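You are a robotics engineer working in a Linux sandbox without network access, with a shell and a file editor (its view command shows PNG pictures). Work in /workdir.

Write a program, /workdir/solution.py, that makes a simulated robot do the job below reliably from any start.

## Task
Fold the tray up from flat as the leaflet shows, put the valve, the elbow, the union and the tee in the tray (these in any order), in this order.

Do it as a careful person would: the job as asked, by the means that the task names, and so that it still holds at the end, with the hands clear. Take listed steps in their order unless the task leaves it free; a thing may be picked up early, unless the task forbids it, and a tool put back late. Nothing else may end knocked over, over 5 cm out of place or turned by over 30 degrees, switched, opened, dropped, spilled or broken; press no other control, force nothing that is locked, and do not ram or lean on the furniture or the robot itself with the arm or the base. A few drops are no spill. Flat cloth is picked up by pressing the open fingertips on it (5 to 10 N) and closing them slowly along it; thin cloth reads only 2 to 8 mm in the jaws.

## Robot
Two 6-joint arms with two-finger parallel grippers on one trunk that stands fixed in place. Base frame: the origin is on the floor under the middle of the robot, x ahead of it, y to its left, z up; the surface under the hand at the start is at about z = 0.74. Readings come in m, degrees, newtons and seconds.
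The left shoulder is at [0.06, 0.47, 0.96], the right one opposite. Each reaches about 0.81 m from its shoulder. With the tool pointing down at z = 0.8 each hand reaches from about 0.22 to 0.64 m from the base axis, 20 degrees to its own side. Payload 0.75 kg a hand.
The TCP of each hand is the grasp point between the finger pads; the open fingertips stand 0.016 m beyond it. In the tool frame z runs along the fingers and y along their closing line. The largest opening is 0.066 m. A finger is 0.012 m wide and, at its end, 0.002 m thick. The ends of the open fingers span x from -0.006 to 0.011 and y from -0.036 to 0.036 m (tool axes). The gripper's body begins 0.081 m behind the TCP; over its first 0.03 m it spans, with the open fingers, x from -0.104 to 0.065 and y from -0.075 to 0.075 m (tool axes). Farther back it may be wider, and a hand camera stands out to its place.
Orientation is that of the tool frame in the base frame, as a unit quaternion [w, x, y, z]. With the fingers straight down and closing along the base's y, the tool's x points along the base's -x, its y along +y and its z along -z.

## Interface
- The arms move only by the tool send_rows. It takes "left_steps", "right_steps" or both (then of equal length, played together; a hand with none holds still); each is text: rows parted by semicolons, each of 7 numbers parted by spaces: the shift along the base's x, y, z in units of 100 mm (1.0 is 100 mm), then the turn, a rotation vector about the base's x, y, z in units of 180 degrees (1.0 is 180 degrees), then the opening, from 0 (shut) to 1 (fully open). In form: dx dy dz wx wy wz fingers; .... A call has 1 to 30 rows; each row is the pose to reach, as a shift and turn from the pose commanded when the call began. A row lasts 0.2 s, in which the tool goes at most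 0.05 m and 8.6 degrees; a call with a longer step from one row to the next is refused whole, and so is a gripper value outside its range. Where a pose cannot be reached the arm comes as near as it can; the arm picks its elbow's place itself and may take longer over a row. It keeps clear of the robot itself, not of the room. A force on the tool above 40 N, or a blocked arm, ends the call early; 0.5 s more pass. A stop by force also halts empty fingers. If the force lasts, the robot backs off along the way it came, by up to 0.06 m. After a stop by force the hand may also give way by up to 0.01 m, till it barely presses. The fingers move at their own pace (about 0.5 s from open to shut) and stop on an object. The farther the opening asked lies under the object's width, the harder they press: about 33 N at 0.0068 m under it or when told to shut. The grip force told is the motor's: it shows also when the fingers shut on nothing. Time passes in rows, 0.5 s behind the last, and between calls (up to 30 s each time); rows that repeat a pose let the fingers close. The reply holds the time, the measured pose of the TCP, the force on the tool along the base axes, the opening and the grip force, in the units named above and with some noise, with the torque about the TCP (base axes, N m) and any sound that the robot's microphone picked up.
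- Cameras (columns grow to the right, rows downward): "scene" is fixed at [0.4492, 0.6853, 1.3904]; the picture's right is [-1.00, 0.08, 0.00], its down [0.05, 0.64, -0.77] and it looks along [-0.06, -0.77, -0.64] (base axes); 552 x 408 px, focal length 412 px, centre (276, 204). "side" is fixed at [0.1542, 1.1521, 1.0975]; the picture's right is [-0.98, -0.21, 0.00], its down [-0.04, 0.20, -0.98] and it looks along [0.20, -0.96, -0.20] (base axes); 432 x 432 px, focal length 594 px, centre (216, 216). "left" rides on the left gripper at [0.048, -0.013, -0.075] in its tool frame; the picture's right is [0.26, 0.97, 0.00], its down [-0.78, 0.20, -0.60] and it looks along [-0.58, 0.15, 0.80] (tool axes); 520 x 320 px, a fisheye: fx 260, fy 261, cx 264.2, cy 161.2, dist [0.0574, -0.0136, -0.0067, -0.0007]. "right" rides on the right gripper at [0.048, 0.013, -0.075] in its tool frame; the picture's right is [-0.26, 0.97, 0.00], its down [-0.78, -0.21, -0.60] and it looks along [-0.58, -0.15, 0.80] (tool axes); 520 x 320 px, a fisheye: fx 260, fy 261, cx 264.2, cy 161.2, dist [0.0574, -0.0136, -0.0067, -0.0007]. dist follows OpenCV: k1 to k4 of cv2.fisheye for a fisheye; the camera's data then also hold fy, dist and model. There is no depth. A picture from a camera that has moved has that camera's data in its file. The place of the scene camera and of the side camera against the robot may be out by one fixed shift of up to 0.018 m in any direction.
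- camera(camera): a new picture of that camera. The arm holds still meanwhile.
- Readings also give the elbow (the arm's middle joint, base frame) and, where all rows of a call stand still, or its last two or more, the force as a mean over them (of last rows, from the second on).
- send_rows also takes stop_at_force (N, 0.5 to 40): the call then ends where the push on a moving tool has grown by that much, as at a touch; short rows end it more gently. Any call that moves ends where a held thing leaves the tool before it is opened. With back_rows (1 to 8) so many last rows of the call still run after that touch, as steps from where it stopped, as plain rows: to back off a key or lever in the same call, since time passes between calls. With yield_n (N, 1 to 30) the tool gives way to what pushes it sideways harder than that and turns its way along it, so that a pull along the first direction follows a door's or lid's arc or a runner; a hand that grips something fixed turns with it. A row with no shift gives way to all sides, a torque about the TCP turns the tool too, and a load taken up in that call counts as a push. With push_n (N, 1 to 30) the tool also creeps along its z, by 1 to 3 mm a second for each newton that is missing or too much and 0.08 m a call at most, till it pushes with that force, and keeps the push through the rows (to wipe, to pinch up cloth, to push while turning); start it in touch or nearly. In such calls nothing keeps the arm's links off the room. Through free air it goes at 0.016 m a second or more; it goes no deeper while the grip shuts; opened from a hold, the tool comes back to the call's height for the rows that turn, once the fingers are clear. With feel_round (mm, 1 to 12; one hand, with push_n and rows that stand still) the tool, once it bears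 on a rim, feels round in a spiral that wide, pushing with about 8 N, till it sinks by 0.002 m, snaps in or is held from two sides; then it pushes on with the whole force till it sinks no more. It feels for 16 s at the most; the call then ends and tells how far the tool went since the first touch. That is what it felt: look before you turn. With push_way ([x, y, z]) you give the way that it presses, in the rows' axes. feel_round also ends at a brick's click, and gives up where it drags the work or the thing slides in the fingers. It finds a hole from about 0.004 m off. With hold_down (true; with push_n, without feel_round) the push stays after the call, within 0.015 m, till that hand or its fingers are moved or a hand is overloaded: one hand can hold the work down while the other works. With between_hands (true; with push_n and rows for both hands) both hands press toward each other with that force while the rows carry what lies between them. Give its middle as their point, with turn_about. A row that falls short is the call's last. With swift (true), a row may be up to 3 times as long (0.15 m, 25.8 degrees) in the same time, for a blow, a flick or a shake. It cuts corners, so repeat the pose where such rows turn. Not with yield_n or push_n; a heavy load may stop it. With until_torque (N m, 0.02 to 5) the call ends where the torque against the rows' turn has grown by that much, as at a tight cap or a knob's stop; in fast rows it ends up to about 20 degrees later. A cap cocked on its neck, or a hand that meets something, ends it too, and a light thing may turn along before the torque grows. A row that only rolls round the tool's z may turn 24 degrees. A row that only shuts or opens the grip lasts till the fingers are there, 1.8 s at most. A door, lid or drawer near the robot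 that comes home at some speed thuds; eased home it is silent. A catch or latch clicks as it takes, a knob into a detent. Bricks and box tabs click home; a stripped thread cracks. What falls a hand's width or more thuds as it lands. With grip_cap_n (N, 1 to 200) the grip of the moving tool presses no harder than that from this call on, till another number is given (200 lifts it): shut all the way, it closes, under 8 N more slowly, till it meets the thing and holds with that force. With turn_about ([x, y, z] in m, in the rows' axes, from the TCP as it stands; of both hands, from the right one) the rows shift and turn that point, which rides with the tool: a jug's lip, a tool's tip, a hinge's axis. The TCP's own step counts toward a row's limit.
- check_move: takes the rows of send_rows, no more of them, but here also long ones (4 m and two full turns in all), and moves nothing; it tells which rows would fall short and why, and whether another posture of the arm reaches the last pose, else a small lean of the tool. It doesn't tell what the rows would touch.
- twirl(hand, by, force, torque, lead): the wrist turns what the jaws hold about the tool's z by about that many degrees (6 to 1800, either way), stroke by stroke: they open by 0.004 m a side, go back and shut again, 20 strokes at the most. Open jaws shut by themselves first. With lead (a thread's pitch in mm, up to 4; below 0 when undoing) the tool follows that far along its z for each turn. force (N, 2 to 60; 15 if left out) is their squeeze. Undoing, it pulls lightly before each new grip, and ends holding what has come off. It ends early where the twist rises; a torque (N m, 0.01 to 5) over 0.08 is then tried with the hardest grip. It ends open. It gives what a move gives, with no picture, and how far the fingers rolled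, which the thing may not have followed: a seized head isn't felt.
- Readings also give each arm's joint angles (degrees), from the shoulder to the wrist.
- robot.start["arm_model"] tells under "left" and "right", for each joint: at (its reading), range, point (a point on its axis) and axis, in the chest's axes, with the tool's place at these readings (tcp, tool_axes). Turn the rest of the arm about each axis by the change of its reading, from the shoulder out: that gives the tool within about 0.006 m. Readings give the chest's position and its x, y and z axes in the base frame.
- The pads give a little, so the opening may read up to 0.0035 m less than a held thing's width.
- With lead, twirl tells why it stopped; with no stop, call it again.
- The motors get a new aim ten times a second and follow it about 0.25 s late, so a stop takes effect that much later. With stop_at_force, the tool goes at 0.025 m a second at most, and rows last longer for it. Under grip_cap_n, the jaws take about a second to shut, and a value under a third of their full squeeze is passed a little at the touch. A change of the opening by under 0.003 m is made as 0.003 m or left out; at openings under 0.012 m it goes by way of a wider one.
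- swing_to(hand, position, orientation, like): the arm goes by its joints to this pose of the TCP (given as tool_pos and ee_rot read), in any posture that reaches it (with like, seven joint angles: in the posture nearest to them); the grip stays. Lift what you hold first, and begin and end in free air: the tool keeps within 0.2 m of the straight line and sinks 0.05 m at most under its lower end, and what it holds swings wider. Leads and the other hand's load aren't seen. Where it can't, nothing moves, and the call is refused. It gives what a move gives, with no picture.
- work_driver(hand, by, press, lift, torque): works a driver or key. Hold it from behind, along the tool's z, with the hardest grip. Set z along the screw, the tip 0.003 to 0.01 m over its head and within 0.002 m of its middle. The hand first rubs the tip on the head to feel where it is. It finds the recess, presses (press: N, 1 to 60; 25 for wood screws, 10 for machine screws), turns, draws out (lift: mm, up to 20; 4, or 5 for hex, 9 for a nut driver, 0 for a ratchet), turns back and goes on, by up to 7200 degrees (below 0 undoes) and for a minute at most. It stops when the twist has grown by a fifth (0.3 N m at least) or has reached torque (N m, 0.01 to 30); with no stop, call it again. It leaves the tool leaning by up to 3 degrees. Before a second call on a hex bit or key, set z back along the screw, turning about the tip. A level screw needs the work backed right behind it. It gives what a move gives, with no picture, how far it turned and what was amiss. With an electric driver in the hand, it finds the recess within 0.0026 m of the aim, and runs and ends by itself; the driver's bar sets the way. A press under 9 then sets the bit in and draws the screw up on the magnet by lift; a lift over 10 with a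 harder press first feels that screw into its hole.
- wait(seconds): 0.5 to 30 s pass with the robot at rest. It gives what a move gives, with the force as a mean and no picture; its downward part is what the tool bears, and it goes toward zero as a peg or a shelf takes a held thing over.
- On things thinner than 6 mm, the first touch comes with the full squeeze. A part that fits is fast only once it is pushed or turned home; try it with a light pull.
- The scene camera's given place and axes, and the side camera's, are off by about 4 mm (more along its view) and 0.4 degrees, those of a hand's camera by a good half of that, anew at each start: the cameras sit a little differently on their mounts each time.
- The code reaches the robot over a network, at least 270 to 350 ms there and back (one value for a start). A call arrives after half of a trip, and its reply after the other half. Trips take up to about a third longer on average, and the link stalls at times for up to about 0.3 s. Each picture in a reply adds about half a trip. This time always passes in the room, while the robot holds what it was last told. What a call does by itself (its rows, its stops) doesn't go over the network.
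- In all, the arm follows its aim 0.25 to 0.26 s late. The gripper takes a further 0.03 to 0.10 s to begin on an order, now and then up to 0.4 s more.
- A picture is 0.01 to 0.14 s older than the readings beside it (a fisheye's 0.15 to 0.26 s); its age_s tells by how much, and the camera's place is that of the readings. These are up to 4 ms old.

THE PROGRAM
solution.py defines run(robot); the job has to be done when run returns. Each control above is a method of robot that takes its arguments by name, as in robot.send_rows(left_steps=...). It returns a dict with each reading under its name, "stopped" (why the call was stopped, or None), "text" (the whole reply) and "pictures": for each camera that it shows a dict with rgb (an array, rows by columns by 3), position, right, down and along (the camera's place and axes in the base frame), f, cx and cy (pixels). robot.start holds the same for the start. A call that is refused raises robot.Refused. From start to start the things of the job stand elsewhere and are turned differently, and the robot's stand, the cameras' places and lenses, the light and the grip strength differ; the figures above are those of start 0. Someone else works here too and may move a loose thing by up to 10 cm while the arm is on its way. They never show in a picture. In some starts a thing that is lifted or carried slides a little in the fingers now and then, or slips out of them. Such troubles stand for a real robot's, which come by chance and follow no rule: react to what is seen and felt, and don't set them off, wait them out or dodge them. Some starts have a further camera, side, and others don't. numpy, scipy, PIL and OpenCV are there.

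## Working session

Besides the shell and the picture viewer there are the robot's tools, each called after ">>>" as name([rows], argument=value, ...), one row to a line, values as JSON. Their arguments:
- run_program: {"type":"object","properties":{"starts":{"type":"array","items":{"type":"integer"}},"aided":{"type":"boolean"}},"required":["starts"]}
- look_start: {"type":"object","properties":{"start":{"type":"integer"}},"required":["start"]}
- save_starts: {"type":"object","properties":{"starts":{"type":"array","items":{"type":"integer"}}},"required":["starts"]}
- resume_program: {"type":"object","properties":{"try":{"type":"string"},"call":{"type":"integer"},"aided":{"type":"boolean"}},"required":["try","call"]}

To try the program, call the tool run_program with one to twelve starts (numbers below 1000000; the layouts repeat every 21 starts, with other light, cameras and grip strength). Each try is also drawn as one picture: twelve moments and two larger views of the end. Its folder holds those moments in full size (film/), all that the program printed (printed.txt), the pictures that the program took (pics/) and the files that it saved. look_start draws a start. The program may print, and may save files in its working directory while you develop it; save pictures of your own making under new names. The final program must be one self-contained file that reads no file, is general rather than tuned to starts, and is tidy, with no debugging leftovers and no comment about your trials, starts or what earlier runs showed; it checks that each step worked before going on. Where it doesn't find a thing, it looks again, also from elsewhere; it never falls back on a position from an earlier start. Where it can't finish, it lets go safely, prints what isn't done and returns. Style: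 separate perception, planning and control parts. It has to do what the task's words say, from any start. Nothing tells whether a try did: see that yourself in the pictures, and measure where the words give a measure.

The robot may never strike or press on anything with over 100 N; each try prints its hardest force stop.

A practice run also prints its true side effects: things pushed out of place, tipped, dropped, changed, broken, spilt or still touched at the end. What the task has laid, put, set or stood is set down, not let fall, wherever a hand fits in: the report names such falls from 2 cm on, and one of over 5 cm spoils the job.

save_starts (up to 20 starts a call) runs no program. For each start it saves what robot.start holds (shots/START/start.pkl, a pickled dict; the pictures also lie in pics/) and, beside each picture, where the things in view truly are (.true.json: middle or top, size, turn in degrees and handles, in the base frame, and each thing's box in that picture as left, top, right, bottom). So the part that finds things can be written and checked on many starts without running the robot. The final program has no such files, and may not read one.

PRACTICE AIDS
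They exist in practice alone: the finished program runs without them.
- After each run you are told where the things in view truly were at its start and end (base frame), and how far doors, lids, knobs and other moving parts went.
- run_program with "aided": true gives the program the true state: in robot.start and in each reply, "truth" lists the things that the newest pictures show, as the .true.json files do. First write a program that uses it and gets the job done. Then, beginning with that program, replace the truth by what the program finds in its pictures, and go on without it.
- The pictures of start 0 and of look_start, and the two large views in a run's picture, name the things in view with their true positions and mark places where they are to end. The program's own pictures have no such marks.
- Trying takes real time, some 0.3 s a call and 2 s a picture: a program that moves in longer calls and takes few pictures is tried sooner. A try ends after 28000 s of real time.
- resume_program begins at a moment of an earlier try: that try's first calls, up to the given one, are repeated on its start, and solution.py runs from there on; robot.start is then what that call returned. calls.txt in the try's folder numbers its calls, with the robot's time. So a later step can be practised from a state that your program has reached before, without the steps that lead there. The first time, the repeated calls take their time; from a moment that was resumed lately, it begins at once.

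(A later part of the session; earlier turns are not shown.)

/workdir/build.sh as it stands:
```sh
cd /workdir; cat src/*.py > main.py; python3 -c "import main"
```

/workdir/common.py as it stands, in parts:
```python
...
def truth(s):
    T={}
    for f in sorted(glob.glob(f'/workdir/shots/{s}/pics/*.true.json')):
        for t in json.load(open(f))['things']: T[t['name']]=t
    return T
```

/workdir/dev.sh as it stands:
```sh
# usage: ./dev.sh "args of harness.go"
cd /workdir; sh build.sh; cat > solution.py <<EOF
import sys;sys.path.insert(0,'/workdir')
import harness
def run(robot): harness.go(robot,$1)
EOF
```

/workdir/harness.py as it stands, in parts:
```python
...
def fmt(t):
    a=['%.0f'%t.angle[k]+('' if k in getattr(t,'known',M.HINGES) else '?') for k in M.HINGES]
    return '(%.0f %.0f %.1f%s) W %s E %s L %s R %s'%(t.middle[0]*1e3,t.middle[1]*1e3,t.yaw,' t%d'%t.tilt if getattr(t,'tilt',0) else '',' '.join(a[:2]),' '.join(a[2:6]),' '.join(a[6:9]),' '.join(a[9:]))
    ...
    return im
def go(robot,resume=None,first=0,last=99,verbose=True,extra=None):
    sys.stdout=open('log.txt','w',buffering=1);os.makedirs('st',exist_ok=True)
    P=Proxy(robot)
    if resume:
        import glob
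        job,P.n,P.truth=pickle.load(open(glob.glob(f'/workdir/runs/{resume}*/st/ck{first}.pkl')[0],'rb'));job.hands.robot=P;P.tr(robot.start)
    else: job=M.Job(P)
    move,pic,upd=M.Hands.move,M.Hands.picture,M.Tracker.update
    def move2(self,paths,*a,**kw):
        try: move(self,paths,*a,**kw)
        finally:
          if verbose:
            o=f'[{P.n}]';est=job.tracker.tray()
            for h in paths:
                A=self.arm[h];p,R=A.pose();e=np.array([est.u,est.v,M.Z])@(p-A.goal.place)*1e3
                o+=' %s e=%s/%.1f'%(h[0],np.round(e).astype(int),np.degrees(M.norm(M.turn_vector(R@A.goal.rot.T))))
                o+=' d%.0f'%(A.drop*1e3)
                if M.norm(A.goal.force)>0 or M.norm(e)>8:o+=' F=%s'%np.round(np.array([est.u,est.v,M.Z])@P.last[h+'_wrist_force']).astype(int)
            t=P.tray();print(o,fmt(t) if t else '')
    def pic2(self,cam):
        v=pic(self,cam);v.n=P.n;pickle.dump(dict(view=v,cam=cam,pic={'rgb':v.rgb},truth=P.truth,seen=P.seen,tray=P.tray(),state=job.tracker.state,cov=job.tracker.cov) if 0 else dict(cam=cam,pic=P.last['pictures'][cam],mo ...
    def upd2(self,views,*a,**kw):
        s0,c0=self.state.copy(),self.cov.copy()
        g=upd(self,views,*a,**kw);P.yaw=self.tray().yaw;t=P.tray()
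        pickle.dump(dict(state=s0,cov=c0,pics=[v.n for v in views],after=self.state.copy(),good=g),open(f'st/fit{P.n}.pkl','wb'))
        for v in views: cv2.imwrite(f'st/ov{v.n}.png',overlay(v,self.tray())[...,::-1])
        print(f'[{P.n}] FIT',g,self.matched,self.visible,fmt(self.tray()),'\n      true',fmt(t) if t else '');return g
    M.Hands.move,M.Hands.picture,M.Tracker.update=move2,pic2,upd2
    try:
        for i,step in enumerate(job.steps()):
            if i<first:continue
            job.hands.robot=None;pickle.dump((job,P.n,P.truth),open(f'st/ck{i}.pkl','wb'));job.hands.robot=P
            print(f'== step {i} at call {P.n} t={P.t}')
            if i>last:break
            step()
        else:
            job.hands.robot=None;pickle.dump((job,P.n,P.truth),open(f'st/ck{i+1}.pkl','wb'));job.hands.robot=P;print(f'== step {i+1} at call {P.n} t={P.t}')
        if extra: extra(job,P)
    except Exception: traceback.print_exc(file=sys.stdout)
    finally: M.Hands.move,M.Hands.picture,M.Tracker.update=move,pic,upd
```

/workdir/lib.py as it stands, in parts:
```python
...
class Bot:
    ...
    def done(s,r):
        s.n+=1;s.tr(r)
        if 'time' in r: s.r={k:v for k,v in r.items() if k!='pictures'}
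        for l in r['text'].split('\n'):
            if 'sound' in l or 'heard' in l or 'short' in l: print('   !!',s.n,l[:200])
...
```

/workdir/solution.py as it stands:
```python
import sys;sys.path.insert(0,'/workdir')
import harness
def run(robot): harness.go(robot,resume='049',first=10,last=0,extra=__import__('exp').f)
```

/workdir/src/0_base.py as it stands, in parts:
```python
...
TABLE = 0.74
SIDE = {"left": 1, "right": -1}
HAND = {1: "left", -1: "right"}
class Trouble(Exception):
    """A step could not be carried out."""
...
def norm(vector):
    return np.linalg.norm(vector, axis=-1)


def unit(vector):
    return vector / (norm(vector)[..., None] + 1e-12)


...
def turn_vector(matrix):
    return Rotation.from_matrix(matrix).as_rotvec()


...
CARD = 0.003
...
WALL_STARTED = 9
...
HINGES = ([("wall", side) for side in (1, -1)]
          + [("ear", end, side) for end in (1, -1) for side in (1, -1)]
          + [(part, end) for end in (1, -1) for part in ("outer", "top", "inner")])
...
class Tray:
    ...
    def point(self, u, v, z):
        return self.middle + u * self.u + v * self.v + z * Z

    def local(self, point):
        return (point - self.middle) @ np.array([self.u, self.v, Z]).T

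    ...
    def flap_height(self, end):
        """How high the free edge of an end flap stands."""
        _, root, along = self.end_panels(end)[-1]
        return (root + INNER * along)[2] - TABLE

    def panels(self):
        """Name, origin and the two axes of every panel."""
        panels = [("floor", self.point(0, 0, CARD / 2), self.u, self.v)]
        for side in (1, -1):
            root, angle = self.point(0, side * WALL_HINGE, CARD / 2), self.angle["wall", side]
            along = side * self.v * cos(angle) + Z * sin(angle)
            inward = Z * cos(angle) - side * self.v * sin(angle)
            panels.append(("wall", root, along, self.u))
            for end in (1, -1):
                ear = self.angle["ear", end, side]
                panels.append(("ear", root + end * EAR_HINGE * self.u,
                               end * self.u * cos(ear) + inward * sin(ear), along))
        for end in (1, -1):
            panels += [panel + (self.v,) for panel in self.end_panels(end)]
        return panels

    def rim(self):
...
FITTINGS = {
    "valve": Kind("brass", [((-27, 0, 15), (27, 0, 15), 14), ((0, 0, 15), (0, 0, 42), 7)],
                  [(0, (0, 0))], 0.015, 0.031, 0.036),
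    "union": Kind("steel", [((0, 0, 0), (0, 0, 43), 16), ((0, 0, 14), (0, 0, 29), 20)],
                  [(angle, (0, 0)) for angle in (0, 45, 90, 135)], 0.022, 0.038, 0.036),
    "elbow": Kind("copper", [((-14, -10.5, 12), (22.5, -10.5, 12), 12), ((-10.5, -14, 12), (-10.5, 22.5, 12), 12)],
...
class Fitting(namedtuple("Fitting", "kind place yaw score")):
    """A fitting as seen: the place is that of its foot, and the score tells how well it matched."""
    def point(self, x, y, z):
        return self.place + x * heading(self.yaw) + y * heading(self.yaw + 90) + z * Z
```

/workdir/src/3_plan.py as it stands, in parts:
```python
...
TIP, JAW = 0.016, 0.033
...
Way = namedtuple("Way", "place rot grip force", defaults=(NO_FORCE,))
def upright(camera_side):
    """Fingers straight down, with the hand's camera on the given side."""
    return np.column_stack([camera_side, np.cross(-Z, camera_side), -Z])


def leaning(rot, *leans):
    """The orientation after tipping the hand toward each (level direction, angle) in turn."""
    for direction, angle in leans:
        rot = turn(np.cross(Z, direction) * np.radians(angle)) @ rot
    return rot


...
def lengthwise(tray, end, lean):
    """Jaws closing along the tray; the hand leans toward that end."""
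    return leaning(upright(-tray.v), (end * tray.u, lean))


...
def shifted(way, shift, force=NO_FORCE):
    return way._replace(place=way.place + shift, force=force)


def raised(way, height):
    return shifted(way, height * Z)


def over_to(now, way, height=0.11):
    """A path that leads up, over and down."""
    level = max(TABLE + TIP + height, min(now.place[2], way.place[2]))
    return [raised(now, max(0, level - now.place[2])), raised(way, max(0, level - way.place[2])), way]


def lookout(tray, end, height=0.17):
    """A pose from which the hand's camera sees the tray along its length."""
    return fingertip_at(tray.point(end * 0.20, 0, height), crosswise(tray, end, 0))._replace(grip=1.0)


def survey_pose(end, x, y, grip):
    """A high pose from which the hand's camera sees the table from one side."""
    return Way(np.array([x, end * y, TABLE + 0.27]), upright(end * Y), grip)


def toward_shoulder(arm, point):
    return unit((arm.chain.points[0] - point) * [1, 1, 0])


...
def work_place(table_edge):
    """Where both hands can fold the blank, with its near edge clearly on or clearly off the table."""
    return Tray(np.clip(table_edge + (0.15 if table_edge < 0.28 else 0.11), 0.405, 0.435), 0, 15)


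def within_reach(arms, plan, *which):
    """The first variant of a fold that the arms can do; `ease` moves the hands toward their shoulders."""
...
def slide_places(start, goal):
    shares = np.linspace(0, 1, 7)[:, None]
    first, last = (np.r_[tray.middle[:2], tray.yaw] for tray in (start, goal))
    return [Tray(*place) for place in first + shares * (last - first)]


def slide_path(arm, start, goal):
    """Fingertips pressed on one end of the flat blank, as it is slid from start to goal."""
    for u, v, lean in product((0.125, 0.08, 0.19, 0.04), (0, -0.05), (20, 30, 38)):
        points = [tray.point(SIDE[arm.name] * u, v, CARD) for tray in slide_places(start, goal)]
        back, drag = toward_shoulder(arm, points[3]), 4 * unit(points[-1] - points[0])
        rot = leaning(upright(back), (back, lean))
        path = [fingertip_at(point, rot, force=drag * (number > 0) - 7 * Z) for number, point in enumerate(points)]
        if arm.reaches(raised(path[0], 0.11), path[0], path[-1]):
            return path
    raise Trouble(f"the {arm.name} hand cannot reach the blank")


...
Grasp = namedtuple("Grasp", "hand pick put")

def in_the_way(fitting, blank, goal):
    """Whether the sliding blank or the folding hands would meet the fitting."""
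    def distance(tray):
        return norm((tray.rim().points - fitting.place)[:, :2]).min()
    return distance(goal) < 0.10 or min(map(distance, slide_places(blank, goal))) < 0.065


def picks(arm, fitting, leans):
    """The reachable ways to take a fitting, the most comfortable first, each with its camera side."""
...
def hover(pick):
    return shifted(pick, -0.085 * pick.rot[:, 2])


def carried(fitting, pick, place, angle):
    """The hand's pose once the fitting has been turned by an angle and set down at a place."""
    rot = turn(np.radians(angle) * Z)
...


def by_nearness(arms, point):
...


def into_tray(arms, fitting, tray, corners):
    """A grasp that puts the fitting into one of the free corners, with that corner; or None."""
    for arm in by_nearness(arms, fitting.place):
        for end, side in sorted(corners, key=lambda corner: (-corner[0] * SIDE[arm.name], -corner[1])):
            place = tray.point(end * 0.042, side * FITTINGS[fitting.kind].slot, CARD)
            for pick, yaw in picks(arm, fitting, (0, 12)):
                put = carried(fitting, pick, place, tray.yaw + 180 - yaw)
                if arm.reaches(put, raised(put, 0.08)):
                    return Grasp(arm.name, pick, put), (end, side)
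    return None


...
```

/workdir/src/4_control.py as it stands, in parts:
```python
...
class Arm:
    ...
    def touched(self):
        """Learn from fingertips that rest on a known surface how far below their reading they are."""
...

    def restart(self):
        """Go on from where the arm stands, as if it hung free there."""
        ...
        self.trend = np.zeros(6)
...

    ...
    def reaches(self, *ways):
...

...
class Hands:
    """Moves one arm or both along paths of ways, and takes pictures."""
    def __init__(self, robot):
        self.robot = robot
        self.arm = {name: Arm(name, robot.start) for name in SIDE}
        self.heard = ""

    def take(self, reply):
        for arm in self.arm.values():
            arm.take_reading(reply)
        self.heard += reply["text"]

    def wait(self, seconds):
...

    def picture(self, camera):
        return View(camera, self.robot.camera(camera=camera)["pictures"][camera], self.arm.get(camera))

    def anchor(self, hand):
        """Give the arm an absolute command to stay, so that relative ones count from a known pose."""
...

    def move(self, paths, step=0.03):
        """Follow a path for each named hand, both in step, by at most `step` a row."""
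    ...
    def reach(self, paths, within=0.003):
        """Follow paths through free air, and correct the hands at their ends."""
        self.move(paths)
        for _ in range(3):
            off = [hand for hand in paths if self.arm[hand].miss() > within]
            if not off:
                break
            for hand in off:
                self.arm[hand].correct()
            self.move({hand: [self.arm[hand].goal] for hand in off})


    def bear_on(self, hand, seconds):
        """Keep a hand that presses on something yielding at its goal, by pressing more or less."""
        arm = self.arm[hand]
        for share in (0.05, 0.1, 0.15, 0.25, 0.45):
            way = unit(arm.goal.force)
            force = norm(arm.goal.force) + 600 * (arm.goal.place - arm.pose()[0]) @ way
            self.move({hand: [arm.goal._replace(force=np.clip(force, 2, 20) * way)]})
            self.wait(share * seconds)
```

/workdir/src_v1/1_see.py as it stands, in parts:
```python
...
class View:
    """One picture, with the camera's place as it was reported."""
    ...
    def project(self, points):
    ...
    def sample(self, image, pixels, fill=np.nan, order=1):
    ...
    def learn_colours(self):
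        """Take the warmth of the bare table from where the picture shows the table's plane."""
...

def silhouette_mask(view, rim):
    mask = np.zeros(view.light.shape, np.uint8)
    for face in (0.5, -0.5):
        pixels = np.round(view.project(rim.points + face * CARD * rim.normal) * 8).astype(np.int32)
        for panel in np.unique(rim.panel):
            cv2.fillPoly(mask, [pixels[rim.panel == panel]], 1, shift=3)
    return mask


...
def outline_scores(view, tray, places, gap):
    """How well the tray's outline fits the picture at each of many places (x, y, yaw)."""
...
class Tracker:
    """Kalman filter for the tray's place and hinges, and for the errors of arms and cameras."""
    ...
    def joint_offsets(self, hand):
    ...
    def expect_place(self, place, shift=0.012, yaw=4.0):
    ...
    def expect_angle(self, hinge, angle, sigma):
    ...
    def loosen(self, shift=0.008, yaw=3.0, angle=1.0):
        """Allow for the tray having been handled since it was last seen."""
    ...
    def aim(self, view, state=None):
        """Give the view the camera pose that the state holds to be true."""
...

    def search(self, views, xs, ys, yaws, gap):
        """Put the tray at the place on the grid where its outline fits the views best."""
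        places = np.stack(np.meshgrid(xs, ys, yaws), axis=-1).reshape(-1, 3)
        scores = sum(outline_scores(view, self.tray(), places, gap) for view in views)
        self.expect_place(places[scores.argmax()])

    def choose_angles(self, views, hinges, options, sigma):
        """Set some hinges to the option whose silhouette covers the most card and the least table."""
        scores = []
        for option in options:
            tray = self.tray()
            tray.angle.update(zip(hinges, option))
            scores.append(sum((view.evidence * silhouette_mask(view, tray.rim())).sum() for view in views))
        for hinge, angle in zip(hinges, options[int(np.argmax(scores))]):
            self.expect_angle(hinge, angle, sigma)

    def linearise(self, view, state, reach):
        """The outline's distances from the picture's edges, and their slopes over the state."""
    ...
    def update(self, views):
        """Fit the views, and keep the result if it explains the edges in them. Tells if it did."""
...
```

View /workdir/v/fit_scene.png

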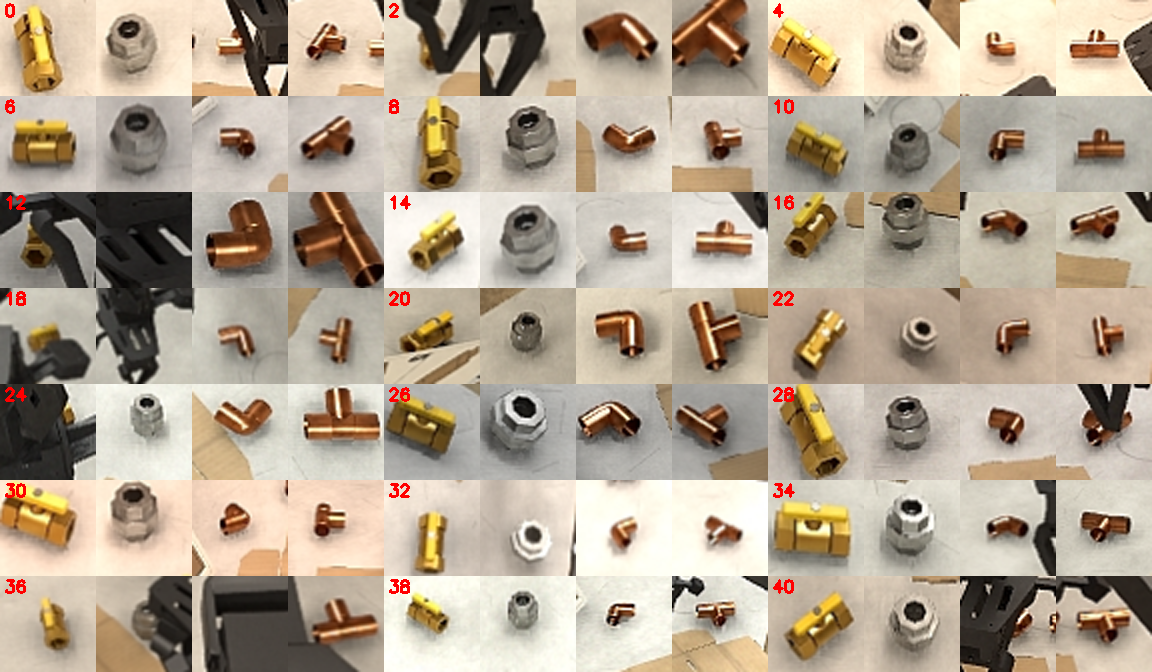

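```bash
cd /workdir; cat > src/2_find.py <<'EOF'

# ======================================================================================
# Perception: the table and the fittings
# ======================================================================================

def table_grid(xs, ys, height=0.0):
    x, y = np.meshgrid(xs, ys, indexing="ij")
    return np.stack([x, y, 0 * x + TABLE + height], axis=-1)


def find_table_edge(views):
    """The x at which the bare table begins, going away from the robot."""
    xs, votes = np.arange(0.12, 0.38, 0.004), 0
    for view in views:
        pixels = view.project(table_grid(xs, np.arange(-0.55, 0.55, 0.01)))
        bare = view.sample(view.bare.astype(np.float32), pixels)
        steps = np.minimum(bare[5:-3], bare[8:]) - np.maximum(bare[:-8], bare[3:-5])
        votes = votes + np.nansum(np.clip(steps, 0, 1), axis=1)
    return xs[4 + votes.argmax()] if votes.max() > 15 else 0.2


def is_bare(views, spot, radius=0.045):
    """Whether some view shows nothing but the table round a spot."""
    around = np.linspace(-radius, radius, 13)
    points = table_grid(spot[0] + around, spot[1] + around)
    return any(view.sample(view.bare.astype(np.float32), view.project(points), 0).mean() > 0.98 for view in views)


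def find_fitting(views, kind, near=None, radius=0.15):
    return None
EOF
python3 - <<'EOF'
s=open('/workdir/src/0_base.py').read()
s=s.replace('''    def panels(self):''','''    def is_doubled(self, end):
        """Whether an end flap stands rolled over."""
        return self.angle["outer", end] > 78 and self.angle["top", end] + self.angle["inner", end] > 140

    def holds(self, point):
        return bool((np.abs(self.local(point)[:2]) < (0.095, 0.065)).all())

    def panels(self):''')
open('/workdir/src/0_base.py','w').write(s)
s=open('/workdir/src/3_plan.py').read()
s=s.replace('''    """Fingertips pressed on one end of the flat blank, as it is slid from start to goal."""
    for u, v, lean in product((0.125, 0.08, 0.19, 0.04), (0, -0.05), (20, 30, 38)):
        points = [tray.point(SIDE[arm.name] * u, v, CARD) for tray in slide_places(start, goal)]
        back, drag = toward_shoulder(arm, points[3]), 4 * unit(points[-1] - points[0])
        rot = leaning(upright(back), (back, lean))
''','''    """Fingertips pressed on one half of the tray, as it is slid from start to goal."""
    end, flat = SIDE[arm.name], max(start.angle.values()) < 30
    options = product((0.125, 0.08, 0.19, 0.04), (0, -0.05), (20, 30, 38)) if flat else product([0.045], (0, -0.03), (22, 27))
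    for u, v, lean in options:
        points = [tray.point(end * u, v, CARD) for tray in slide_places(start, goal)]
        back, drag = toward_shoulder(arm, points[3]), 4 * unit(points[-1] - points[0])
        rot = leaning(upright(back), (back, lean)) if flat else lengthwise(start, end, lean)
''')
s=s.replace("hand cannot reach the blank","hand cannot reach the tray")
s=s.replace('''def survey_pose(end, x, y, grip):
    """A high pose from which the hand's camera sees the table from one side."""
    return Way(np.array([x, end * y, TABLE + 0.27]), upright(end * Y), grip)
''','''def survey_pose(end, x, y, grip):
    """A high pose from which the hand's camera sees the table from one side."""
    return Way(np.array([x, end * y, TABLE + 0.27]), upright(end * Y), grip)


SURVEY = [(0.40, 0.25, 1.0), (0.42, 0.38, 0.0), (0.42, 0.53, 0.0), (0.30, 0.42, 0.0), (0.50, 0.36, 0.0)]
''')
open('/workdir/src/3_plan.py','w').write(s)
s=open('/workdir/src/4_control.py').read()
s=s.replace('''        self.heard = ""
''','''        self.clicks = 0
''')
s=s.replace('''        self.heard += reply["text"]
''','''        self.clicks += reply["text"].count("click")
''')
s=s.replace('''        return View(camera, self.robot.camera(camera=camera)["pictures"][camera], self.arm.get(camera))
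''','''        reply = self.robot.camera(camera=camera)
        self.clicks += reply["text"].count("click")
        return View(camera, reply["pictures"][camera], self.arm.get(camera))
''')
s=s.replace('''            self.move({hand: [self.arm[hand].goal] for hand in off})

''','''            self.move({hand: [self.arm[hand].goal] for hand in off})

    def routes(self, ways):
        return {hand: over_to(self.arm[hand].goal, way) for hand, way in ways.items()}

    def start_afresh(self):
        """Forget the paths under way, and take the arms as they stand."""
        for hand, arm in self.arm.items():
            arm.restart()
            self.anchor(hand)

    def press(self, ways):
        """Set fingertips down on the card, which also tells how high they truly are."""
        self.move({hand: [raised(way, 0), way] for hand, way in ways.items()}, 0.008)
        for hand in ways:
            self.arm[hand].touched()

    def grip(self, hand, opening):
        """Move the fingers alone, to an opening in metres."""
        arm = self.arm[hand]
        self.move({hand: [arm.goal._replace(grip=min(1.0, opening / (2 * JAW)))] * 5})
''')
open('/workdir/src/4_control.py','w').write(s)
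EOF
cat > src/5_job.py <<'EOF'


# ======================================================================================
# The job
# ======================================================================================

class Job:
    def __init__(self, robot):
        self.hands, self.tracker = Hands(robot), Tracker()
        self.table_edge, self.survey_views = None, []
        self.seen, self.loaded, self.folded = {}, {}, False

    @property
    def tray(self):
        return self.tracker.tray()

    def until(self, done, attempt, tries, failure):
        """Repeat an attempt, given the number of its try, till a check says that it has worked."""
        for number in range(tries):
            if done():
                return
            try:
                attempt(number)
            except Trouble as trouble:
                print(f"Trying again: {trouble}.")
                self.withdraw()
                self.look(HINGE_GROUPS)
        if not done():
            raise Trouble(failure)

    def withdraw(self):
        """Loosen the fingers and lift both hands straight off the work."""
        self.hands.start_afresh()
        for hand, arm in self.hands.arm.items():
            if arm.opening > 0.004:
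                self.hands.grip(hand, arm.opening + 0.012)
        self.hands.move({hand: [raised(arm.goal, max(0, TABLE + 0.13 - arm.goal.place[2]))]
                         for hand, arm in self.hands.arm.items()}, 0.015)

    # ---------------------------------------------------------------- looking

    def views(self, *cameras):
        views = [self.hands.picture(camera) for camera in cameras]
        for view in views:
            self.tracker.aim(view)
            view.learn_colours()
        return views

    def views_from(self, station):
        self.hands.move(self.hands.routes({hand: survey_pose(end, *station) for hand, end in SIDE.items()}))
        return self.views("left", "right", "scene")

    def fit(self, views, groups):
        for group in groups:
            self.tracker.choose_angles(views, group)
        good = self.tracker.update(views)
        for hand, arm in self.hands.arm.items():
            arm.offsets = self.tracker.joint_offsets(hand).copy()
        return good

    def find_tray(self, groups=()):
        """Search the whole table for the tray, from one station after another."""
        for station in SURVEY:
            views = self.views_from(station)
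            self.tracker.search(views)
            if self.fit(views, ()) or self.fit(views, groups):
                return views
        raise Trouble("the tray is not to be seen")

    def look(self, groups=()):
        """See where the tray stands now, and how far the given groups of hinges are bent."""
        for height in (0.17, 0.21, 0.17):
            self.hands.move(self.hands.routes({hand: lookout(self.tray, end, height) for hand, end in SIDE.items()}))
            self.tracker.loosen()
            views = self.views("left", "right")
            if self.fit(views, groups):
                return views
            self.find_tray(groups)
        raise Trouble("the tray's shape cannot be made out")

    def find_fittings(self, kinds, views=()):
        """Search the whole table for some fittings, from one station after another."""
        views = list(views)
        for station in SURVEY[bool(views):]:
            views += self.views_from(station)
            found = {kind: find_fitting(views, kind) for kind in kinds}
            self.seen.update({kind: fitting for kind, fitting in found.items() if fitting})
            if all(found.values()) and station is not SURVEY[1]:
                break
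        return views

    def survey(self):
        self.hands.start_afresh()
        views = self.find_tray()
        self.survey_views = self.find_fittings(FITTINGS, views)
        self.table_edge = find_table_edge(self.survey_views)

    # ---------------------------------------------------------------- folding

    def slide_tray(self, goal):
        paths = {hand: slide_path(arm, self.tray, goal) for hand, arm in self.hands.arm.items()}
        self.hands.reach(self.hands.routes({hand: raised(path[0], 0.015) for hand, path in paths.items()}))
        self.hands.press({hand: path[0] for hand, path in paths.items()})
        self.hands.move({hand: path + [raised(path[-1], 0), raised(path[-1], 0.02)] for hand, path in paths.items()}, 0.006)
        self.tracker.expect_place([*goal.middle[:2], goal.yaw])
        self.look()

    def place_tray(self, shift=0.012, yaw=4):
        goal = work_place(self.table_edge)
        for _ in range(4):
            if norm(self.tray.middle - goal.middle) > shift or abs(self.tray.yaw - goal.yaw) > yaw:
                self.slide_tray(goal)

    def perform(self, plan, *which):
        """Carry out one fold; the strokes are cut short once both tabs of a flap have clicked."""
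        self.place_tray(0.035, 12)
        hands, fold = self.hands, within_reach(self.hands.arm, plan, self.tray, *which)
        hands.reach(hands.routes({fold.holder: raised(fold.hold, 0.015), fold.worker: fold.ready}))
        hands.press({fold.holder: fold.hold._replace(force=-12 * Z)})
        hands.move({fold.holder: [fold.hold]}, 0.012)
        for stroke in fold.strokes:
            hands.move({fold.worker: stroke.path}, stroke.step)
            if hands.clicks >= 2:
                break
            if stroke.firm:
                hands.bear_on(fold.worker, stroke.dwell)
            elif stroke.dwell:
                hands.wait(stroke.dwell)
        hands.move({fold.worker: fold.leave or [raised(hands.arm[fold.worker].goal, 0.03)]}, 0.015)
        hands.move({fold.holder: [raised(fold.hold, 0), raised(fold.hold, 0.025)]}, step=0.008)

    def crease_walls(self):
        def flat():
            return [side for side in HAND if self.tray.angle["wall", side] < WALL_STARTED]

        def attempt(number):
            side = flat()[number % len(flat())]
            self.perform(crease_wall, side)
            self.look([("wall", side)])

        self.until(lambda: not flat(), attempt, 10, "a long wall would not come off the table")

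    def raise_wall(self, side):
        def attempt(_):
            self.perform(raise_wall, side)
            for end in HAND:
                self.tracker.expect_angle(("ear", end, side), -15, 12)
            self.look([("wall", side)])

        self.until(lambda: self.tray.angle["wall", side] > 84, attempt, 4, "a long wall would not stay up")

    def fold_ear(self, end, side):
        def attempt(_):
            self.perform(fold_ear, end, side)
            self.look([("ear", end, side)])

        self.until(lambda: self.tray.angle["ear", end, side] > 60, attempt, 4, "an ear would not fold in")

    def fold_end(self, end):
        def attempt(number):
            if self.tray.is_doubled(end):
                plan = press_flap if number % 2 else pinch_flap
            else:
                self.hands.clicks = 0
                plan = (roll_flap if self.tray.angle["outer", end] > 35 else
                        raise_flap if self.tray.flap_height(end) > 0.012 else crease_flap)
            self.perform(plan, end)
            self.look([("flap", end)])

        self.until(lambda: self.tray.is_doubled(end) and self.hands.clicks >= 2, attempt, 14, "an end wall would not latch")
        self.hands.clicks = 0

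    # ---------------------------------------------------------------- moving the fittings

    def approach(self, kind, plan):
        """Bring a hand over a fitting, and look from there till both agree. Gives the grasp."""
        for _ in range(6):
            if kind not in self.seen:
                self.find_fittings([kind])
            if kind not in self.seen:
                raise Trouble(f"the {kind} is not to be seen")
            grasp = plan(self.seen[kind])
            if grasp is None:
                return None
            idle = HAND[-SIDE[grasp.hand]]
            self.hands.move(self.hands.routes({idle: survey_pose(SIDE[idle], *SURVEY[1])}))
            self.hands.reach(self.hands.routes({grasp.hand: hover(grasp.pick)}))
            fitting = find_fitting(self.views(grasp.hand), kind, self.seen.pop(kind).place)
            if fitting:
                self.seen[kind], again = fitting, plan(fitting)
                if again and again.hand == grasp.hand and is_close(again.pick, grasp.pick):
                    return again
        raise Trouble(f"the {kind} is seen in ever new places")

    def set_down(self, hand, way):
        arm, way = self.hands.arm[hand], way._replace(grip=0.0)
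        self.hands.reach({hand: over_to(arm.goal, raised(way, 0.075), 0.08)})
        self.hands.move({hand: [raised(way, 0.004), shifted(way, 0, -2 * Z)]}, 0.012)
        held = arm.opening > 0.012
        self.hands.move({hand: [way]})
        self.hands.grip(hand, arm.opening + 0.012)
        self.hands.move({hand: [shifted(arm.goal, -0.03 * way.rot[:, 2]), raised(arm.goal, 0.1)]}, 0.015)
        return held

    def transfer(self, kind, grasp):
        """Take a fitting and set it down. Tells whether it stayed in the fingers all the way."""
        hands, hand, arm = self.hands, grasp.hand, self.hands.arm[grasp.hand]
        fitting = self.seen.pop(kind)
        hands.reach({hand: [shifted(grasp.pick, -0.05 * grasp.pick.rot[:, 2])]})
        hands.move({hand: [grasp.pick]}, 0.012)
        hands.grip(hand, 0)
        if arm.opening < 0.012:
            raise Trouble(f"the fingers missed the {kind}")
        try:
            hands.move({hand: [raised(arm.goal, 0.02)]}, 0.01)
            held = self.set_down(hand, grasp.put)
        except Trouble:
            hands.start_afresh()
            self.set_down(hand, grasp.pick)
            raise
        if held:
            self.seen[kind] = set_down_as(fitting, grasp)
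        return held

    def move_aside(self, kind):
        def plan(fitting):
            others = [other for name, other in self.seen.items() if name != kind]
            spots = side_spots(self.table_edge, self.tray, work_place(self.table_edge), others)
            return aside(self.hands.arm.values(), fitting, [spot for spot in spots if is_bare(self.survey_views, spot)] or spots)

        self.transfer(kind, self.approach(kind, plan))

    def clear_space(self):
        def hindering():
            goal = work_place(self.table_edge)
            return [kind for kind in FITTINGS if kind not in self.seen or in_the_way(self.seen[kind], self.tray, goal)]

        self.until(lambda: not hindering(), lambda _: self.move_aside(hindering()[0]), 10, "a fitting stays in the way")

    def load(self, kind):
        def plan(fitting):
            others = [other for name, other in self.seen.items() if name != kind and self.tray.holds(other.place)]
            return None if self.tray.holds(fitting.place) else into_tray(self.hands.arm.values(), fitting, self.tray, others)

        def attempt(_):
            grasp = self.approach(kind, plan)
            if grasp:
                self.transfer(kind, grasp)
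            elif not self.is_loaded(kind):
                self.move_aside(kind)
            self.look()

        self.until(lambda: self.is_loaded(kind), attempt, 7, f"the {kind} could not be put into the tray")

    def is_loaded(self, kind):
        return kind in self.seen and self.tray.holds(self.seen[kind].place)

    def finish(self):
        self.look()
        self.views_from(SURVEY[1])

    def steps(self):
        return [self.survey, self.clear_space, self.place_tray, self.crease_walls,
                *[partial(self.raise_wall, side) for side in HAND],
                *[partial(self.fold_ear, end, side) for end in HAND for side in HAND],
                *[partial(self.fold_end, end) for end in HAND],
                *[partial(self.load, kind) for kind in FITTINGS], self.finish]


def run(robot):
    for step in Job(robot).steps():
        step()
EOF
python3 - <<'EOF'
s=open('/workdir/src/1_see.py').read()
s=s.replace('''    def search(self, views, xs, ys, yaws, gap):
        """Put the tray at the place on the grid where its outline fits the views best."""
        places = np.stack(np.meshgrid(xs, ys, yaws), axis=-1).reshape(-1, 3)
        scores = sum(outline_scores(view, self.tray(), places, gap) for view in views)
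        self.expect_place(places[scores.argmax()])

    def choose_angles(self, views, hinges, options, sigma):
        """Set some hinges to the option whose silhouette covers the most card and the least table."""
        scores = []
''','''    def search(self, views):
        """Put the tray at the place on the table where its outline fits the views best."""
        yaws = np.arange(-90, 90, 5) if max(self.state[self.ANGLES]) < 5 else self.tray().yaw + np.arange(-45, 46, 5)
        places = np.stack(np.meshgrid(np.arange(0.27, 0.6, 0.015), np.arange(-0.27, 0.27, 0.015), yaws), -1).reshape(-1, 3)
        scores = sum(outline_scores(view, self.tray(), places, 0.016) for view in views)
        self.expect_place(places[scores.argmax()])

    def choose_angles(self, views, group):
        """Bend a group of hinges so that the silhouette covers the most card and the least table."""
        hinges = [(part, group[1]) for part in ("outer", "top", "inner")] if group[0] == "flap" else [group]
        options, scores = LIKELY_ANGLES[group[0]], []
''')
s=s.replace("self.expect_angle(hinge, angle, sigma)\n\n    def linearise","self.expect_angle(hinge, angle, 6)\n\n    def linearise")
s=s.replace('''def silhouette_mask(view, rim):''','''HINGE_GROUPS = HINGES[:6] + [("flap", 1), ("flap", -1)]
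LIKELY_ANGLES = {
    "wall": [[angle] for angle in range(0, 111, 5)],
    "ear": [[85]] + [[angle] for angle in range(-45, 46, 10)],
    "flap": [[90, 84, 96]] + [[outer, bend, bend] for outer in range(0, 71, 10) for bend in (0, 4, 8, 12, 16, 24, 32, 40, 50)],
}


def silhouette_mask(view, rim):''')
open('/workdir/src/1_see.py','w').write(s)
s=open('/workdir/src/3_plan.py').read()
a=s.index('def into_tray(')
s=s[:a]+'''def set_down_as(fitting, grasp):
    """Where the fitting stands after a grasp has been carried out."""
    rot = grasp.put.rot @ grasp.pick.rot.T
    return fitting._replace(place=grasp.put.place + rot @ (fitting.place - grasp.pick.place),
                            yaw=fitting.yaw + np.degrees(turn_vector(rot)[2]))


def is_close(first, second):
    return norm(first.place - second.place) < 0.012 and norm(turn_vector(first.rot @ second.rot.T)) < 0.25


def into_tray(arms, fitting, tray, others):
    """A grasp that puts the fitting into a free corner of the tray, or None."""
    def room(place):
        return min([0.055] + [norm(place - other.place) for other in others])

    for arm in by_nearness(arms, fitting.place):
        places = [tray.point(end * SIDE[arm.name] * 0.042, side * FITTINGS[fitting.kind].slot, CARD)
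                  for end in (1, -1) for side in (1, -1)]
        for place in [place for place in places if room(place) == max(map(room, places))]:
            for pick, yaw in picks(arm, fitting, (0, 12)):
                put = carried(fitting, pick, place, tray.yaw + 180 - yaw)
                if arm.reaches(put, raised(put, 0.08)):
                    return Grasp(arm.name, pick, put)
    return None


def aside(arms, fitting, spots):
    """A grasp that puts the fitting down on the nearest of the free spots."""
    for arm in by_nearness(arms, fitting.place):
        own = [spot for spot in spots if spot[1] * SIDE[arm.name] > 0]
        for pick, _ in picks(arm, fitting, (0, 12, 24, 34)):
            for spot in sorted(own, key=lambda spot: norm(spot - fitting.place))[:6]:
                put = carried(fitting, pick, spot, 0)
                if arm.reaches(put, raised(put, 0.08)):
                    return Grasp(arm.name, pick, put)
    raise Trouble(f"the {fitting.kind} is out of reach")


def side_spots(table_edge, tray, goal, others):
    """Places beside the work where a fitting would be in the way of nothing."""
    spots = [np.array([x, y, TABLE]) for x in np.arange(max(table_edge + 0.06, 0.3), 0.5, 0.025)
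             for y in np.r_[-0.52:-0.3:0.025, 0.32:0.53:0.025]]
    return [spot for spot in spots
            if not in_the_way(spot, tray, goal, 0.025) and all(norm(other.place - spot) > 0.115 for other in others)]
'''
s=s.replace('''def in_the_way(fitting, blank, goal):
    """Whether the sliding blank or the folding hands would meet the fitting."""
    def distance(tray):
        return norm((tray.rim().points - fitting.place)[:, :2]).min()
    return distance(goal) < 0.10 or min(map(distance, slide_places(blank, goal))) < 0.065
''','''def in_the_way(place, blank, goal, margin=0.0):
    """Whether the sliding blank or the folding hands would meet a fitting at this place."""
    def distance(tray):
        across = np.abs(tray.local(place)[:2])
        return min(norm(np.maximum(across - corner, 0)) for corner in ((0.233, 0.072), (0.17, 0.125))) - margin
    return distance(goal) < 0.10 or min(map(distance, slide_places(blank, goal))) < 0.065
''')
open('/workdir/src/3_plan.py','w').write(s)
s=open('/workdir/src/5_job.py').read()
s=s.replace("in_the_way(self.seen[kind], self.tray, goal)","in_the_way(self.seen[kind].place, self.tray, goal)")
open('/workdir/src/5_job.py','w').write(s)
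EOF
python3 - <<'EOF'
import sys;sys.path.insert(0,'/workdir')
from common import truth
T=truth(0)
for k in('valve','union','elbow','tee'):print(T[k])
EOF
```

```text
{'name': 'valve', 'centre': [0.398, 0.339, 0.763], 'size': [0.054, 0.031, 0.046], 'yaw': 95.0, 'tilt': 0, 'foot_top_z': [0.74, 0.786], 'box': [154, 299, 181, 339]}
{'name': 'union', 'centre': [0.54, 0.269, 0.761], 'size': [0.041, 0.041, 0.043], 'yaw': 174.0, 'tilt': 0, 'foot_top_z': [0.74, 0.783], 'box': [84, 281, 110, 311]}
{'name': 'elbow', 'centre': [0.296, -0.331, 0.752], 'size': [0.045, 0.045, 0.024], 'yaw': -92.0, 'tilt': 0, 'foot_top_z': [0.74, 0.764], 'box': [271, 224, 291, 236]}
{'name': 'tee', 'centre': [0.375, -0.342, 0.752], 'size': [0.066, 0.045, 0.024], 'yaw': 66.0, 'tilt': 0, 'foot_top_z': [0.74, 0.764], 'box': [236, 220, 260, 234]}
```

```bash
cd /workdir; python3 - <<'EOF'
s=open('src/5_job.py').read()
s=s.replace('''        self.hands.reach({hand: over_to(arm.goal, raised(way, 0.075), 0.08)})
        self.hands.move({hand: [raised(way, 0.004), shifted(way, 0, -2 * Z)]}, 0.012)
''','''        self.hands.reach({hand: over_to(arm.goal, raised(way, 0.075), 0.08)})
        if arm.opening > 0.012:
            self.hands.move({hand: [raised(way, 0.004), shifted(way, 0, -2 * Z)]}, 0.012)
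''')
s=s.replace('''        self.hands.move({hand: [way]})
        self.hands.grip(hand, arm.opening + 0.012)
''','''        self.hands.move({hand: [raised(arm.goal, 0)]})
        self.hands.grip(hand, arm.opening + 0.012)
''')
open('src/5_job.py','w').write(s)
s=open('harness.py').read()
s=s.replace("def go(robot,resume=None,first=0,last=99,verbose=True,extra=None):","def go(robot,resume=None,first=0,last=99,verbose=True,extra=None,true_fittings=False):")
s=s.replace('''    M.Hands.move,M.Hands.picture,M.Tracker.update=move2,pic2,upd2
''','''    ff=M.find_fitting
    def ff2(views,kind,*a,**kw):
        f=ff(views,kind,*a,**kw);t=P.truth.get(kind)
        tf=M.Fitting(kind,np.r_[t['centre'][:2],t['foot_top_z'][0]],t['yaw'],1) if t else None
        print(f'[{P.n}] FIND',kind,f and (np.round(f.place[:2]*1e3),round(f.yaw),round(f.score,2)),'true',tf and (np.round(tf.place[:2]*1e3),tf.yaw,t['tilt']))
        return tf if true_fittings else f
    M.find_fitting=ff2
    M.Hands.move,M.Hands.picture,M.Tracker.update=move2,pic2,upd2
''')
s=s.replace("    finally: M.Hands.move,M.Hands.picture,M.Tracker.update=move,pic,upd","    finally: M.Hands.move,M.Hands.picture,M.Tracker.update=move,pic,upd;M.find_fitting=ff")
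s=s.replace("            step()\n","            step()\n            if i==0:print('table edge',job.table_edge)\n")
s=s.replace("            t=P.tray();print(o,fmt(t) if t else '')","            t=P.tray();print(o,fmt(t) if t else '',*[f'{h[0]}o={self.arm[h].opening*1e3:.0f}' for h in paths])")
s=s.replace("    move,pic,upd=M.Hands.move","    perf=M.Job.perform\n    def perf2(self,plan,*which): print('-- perform',plan.__name__,which);return perf(self,plan,*which)\n    M.Job.perform=perf2\n    move,pic,upd=M.Hands.move")
s=s.replace(";M.find_fitting=ff\n",";M.find_fitting=ff;M.Job.perform=perf\n") if s.endswith('\n') else s+";M.Job.perform=perf\n"
open('harness.py','w').write(s)
EOF
tail -3 harness.py; sh dev.sh "true_fittings=True"
```

```text
        if extra: extra(job,P)
    except Exception: traceback.print_exc(file=sys.stdout)
    finally: M.Hands.move,M.Hands.picture,M.Tracker.update=move,pic,upd;M.find_fitting=ff;M.Job.perform=perf
```

>>> run_program(starts=[3,20], aided=true)

```text
start 3: the program ran to its end; ended at 1186 s after 428 calls; force stops 3, the hardest at 45 N; side effects: none; picture: runs/052_start3/film.png
truly, at the start (base frame, m): tray middle [0.465, -0.084, 0.741], turned 107.0 degrees; valve middle [0.371, 0.282, 0.763], turned -162.0 degrees; tray inside top [0.461, -0.085, 0.743], turned 107.0 degrees; elbow middle [0.64, -0.14, 0.752], turned 32.0 degrees; union middle [0.593, 0.177, 0.761], turned 52.0 degrees; tee middle [0.578, -0.396, 0.752], turned -18.0 degrees; tray left back ear middle [0.409, -0.243, 0.741], turned to 0.0 degrees (shut 90.0, open 0.0); tray back wall middle [0.369, -0.112, 0.741], turned to -0.0 degrees (shut 90.0, open 0.0); tray right back ear middle [0.331, 0.019, 0.741], turned to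 0.0 degrees (shut 90.0, open 0.0); tray left outer wall middle [0.504, -0.215, 0.741], turned to -0.0 degrees (shut 90.0, open 0.0); tray left wall top middle [0.514, -0.246, 0.741], turned to 0.0 degrees (shut 90.0, open 0.0); tray right inner wall middle [0.407, 0.11, 0.741], turned to 0.0 degrees (shut 90.0, open 0.0); tray right wall top middle [0.417, 0.079, 0.741], turned to 0.0 degrees (shut 90.0, open 0.0); tray left inner wall middle [0.523, -0.277, 0.741], turned to 0.0 degrees (shut 90.0, open 0.0); tray right outer wall middle [0.426, 0.048, 0.741], turned to 0.0 degrees (shut 90.0, open 0.0); tray left front ear middle [0.599, -0.187, 0.741], turned to 0.0 degrees (shut 90.0, open 0.0)
truly, at the end (base frame, m): tray middle [0.434, 0.005, 0.741], turned 107.0 degrees; valve middle [0.332, 0.398, 0.763], turned -161.0 degrees; tray inside top [0.431, 0.004, 0.743], turned 107.0 degrees; elbow middle [0.464, -0.426, 0.752], turned 34.0 degrees; union middle [0.479, 0.371, 0.761], turned 55.0 degrees; tee middle [0.578, -0.396, 0.752], turned -18.0 degrees; tray right inner wall middle [0.391, 0.145, 0.783], turned to 48.4 degrees (shut 90.0, open 0.0); tray right wall top middle [0.386, 0.163, 0.758], turned to 70.1 degrees (shut 90.0, open 0.0); tray left front ear middle [0.506, -0.087, 0.771], turned to 83.2 degrees (shut 90.0, open 0.0); tray left inner wall middle [0.494, -0.188, 0.742], turned to -0.0 degrees (shut 90.0, open 0.0); tray left back ear middle [0.428, -0.107, 0.769], turned to 89.1 degrees (shut 90.0, open 0.0); tray left wall top middle [0.485, -0.157, 0.742], turned to 0.0 degrees (shut 90.0, open 0.0); tray right front ear middle [0.441, 0.122, 0.771], turned to 81.6 degrees (shut 90.0, open 0.0); tray right back ear middle [0.365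, 0.096, 0.769], turned to 85.8 degrees (shut 90.0, open 0.0); tray left outer wall middle [0.475, -0.126, 0.742], turned to 0.0 degrees (shut 90.0, open 0.0); tray right outer wall middle [0.394, 0.136, 0.748], turned to 12.8 degrees (shut 90.0, open 0.0)
truly, parts that move: tray left back ear turns from 90 (shut) to 0 (open) degrees: 0 at the start, -71.3 to 150.6 on the way, 89.1 at the end; tray back wall turns from 90 (shut) to 0 (open) degrees: -0 at the start, -0 to 158.8 on the way, 89.8 at the end; tray right back ear turns from 90 (shut) to 0 (open) degrees: 0 at the start, -71.3 to 144.4 on the way, 85.8 at the end; tray left outer wall turns from 90 (shut) to 0 (open) degrees: -0 at the start, -0.1 to 3.4 on the way, 0 at the end; tray left wall top turns from 90 (shut) to 0 (open) degrees: 0 at the start, 0 to 0.1 on the way, 0 at the end; tray right inner wall turns from 90 (shut) to 0 (open) degrees: 0 at the start, -72.3 to 83.3 on the way, 48.4 at the end; tray right wall top turns from 90 (shut) to 0 (open) degrees: 0 at the start, 0 to 132.3 on the way, 70.1 at the end; tray left inner wall turns from 90 (shut) to 0 (open) degrees: 0 at the start, 0 to 0 on the way, -0 at the end

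start 20: the program ran to its end; ended at 1062 s after 395 calls; force stops 10, the hardest at 58 N; side effects: none; picture: runs/052_start20/film.png
truly, at the start (base frame, m): tray middle [0.417, -0.125, 0.741], turned -118.0 degrees; valve middle [0.681, 0.194, 0.763], turned 83.0 degrees; tray inside top [0.42, -0.127, 0.743], turned -118.0 degrees; elbow middle [0.367, -0.497, 0.752], turned -118.0 degrees; union middle [0.302, 0.216, 0.761], turned 16.0 degrees; tee middle [0.447, -0.361, 0.752], turned -20.0 degrees; tray right wall top middle [0.337, -0.275, 0.741], turned to 0.0 degrees (shut 90.0, open 0.0); tray right inner wall middle [0.323, -0.304, 0.741], turned to 0.0 degrees (shut 90.0, open 0.0); tray right outer wall middle [0.353, -0.247, 0.741], turned to 0.0 degrees (shut 90.0, open 0.0); tray right back ear middle [0.441, -0.293, 0.741], turned to 0.0 degrees (shut 90.0, open 0.0); tray left front ear middle [0.393, 0.042, 0.741], turned to 0.0 degrees (shut 90.0, open 0.0); tray right front ear middle [0.265, -0.2, 0.741], turned to 0.0 degrees (shut 90.0, open 0.0); tray front wall middle [0.328, -0.078, 0.741], turned to 0.0 degrees (shut 90.0, open 0.0); tray left outer wall middle [0.481, -0.004, 0.741], turned to 0.0 degrees (shut 90.0, open 0.0); tray left wall top middle [0.496, 0.025, 0.741], turned to 0.0 degrees (shut 90.0, open 0.0); tray back wall middle [0.506, -0.172, 0.741], turned to 0.0 degrees (shut 90.0, open 0.0)
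truly, at the end (base frame, m): tray middle [0.417, -0.012, 0.741], turned -68.0 degrees; valve middle [0.681, 0.194, 0.763], turned 83.0 degrees; tray inside top [0.421, -0.011, 0.743], turned -68.0 degrees; elbow middle [0.367, -0.497, 0.752], turned -118.0 degrees; union middle [0.298, 0.344, 0.761], turned 17.0 degrees; tee middle [0.473, -0.447, 0.752], turned -20.0 degrees; tray left inner wall middle [0.372, 0.101, 0.812], turned to 7.9 degrees (shut 90.0, open 0.0); tray left wall top middle [0.364, 0.121, 0.789], turned to 75.4 degrees (shut 90.0, open 0.0); tray left outer wall middle [0.37, 0.106, 0.764], turned to 49.9 degrees (shut 90.0, open 0.0); tray right inner wall middle [0.491, -0.2, 0.742], turned to -0.0 degrees (shut 90.0, open 0.0); tray right front ear middle [0.414, -0.129, 0.775], turned to 86.5 degrees (shut 90.0, open 0.0); tray left front ear middle [0.335, 0.07, 0.775], turned to 86.1 degrees (shut 90.0, open 0.0); tray right back ear middle [0.494, -0.098, 0.77], turned to 84.2 degrees (shut 90.0, open 0.0); tray right wall top middle [0.48, -0.17, 0.742], turned to 0.1 degrees (shut 90.0, open 0.0); tray left back ear middle [0.415, 0.102, 0.77], turned to 86.7 degrees (shut 90.0, open 0.0); tray right outer wall middle [0.468, -0.14, 0.742], turned to 0.0 degrees (shut 90.0, open 0.0)
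truly, parts that move: tray right wall top turns from 90 (shut) to 0 (open) degrees: 0 at the start, 0 to 0.1 on the way, 0.1 at the end; tray right inner wall turns from 90 (shut) to 0 (open) degrees: 0 at the start, 0 to 0 on the way, -0 at the end; tray right outer wall turns from 90 (shut) to 0 (open) degrees: 0 at the start, 0 to 3.7 on the way, 0 at the end; tray right back ear turns from 90 (shut) to 0 (open) degrees: 0 at the start, -73 to 142.6 on the way, 84.2 at the end; tray left front ear turns from 90 (shut) to 0 (open) degrees: 0 at the start, -12.6 to 148.1 on the way, 86.1 at the end; tray right front ear turns from 90 (shut) to 0 (open) degrees: 0 at the start, -12.6 to 146.5 on the way, 86.5 at the end; tray front wall turns from 90 (shut) to 0 (open) degrees: 0 at the start, 0 to 140.3 on the way, 77.8 at the end; tray left outer wall turns from 90 (shut) to 0 (open) degrees: 0 at the start, 0 to 92.2 on the way, 49.9 at the end
```

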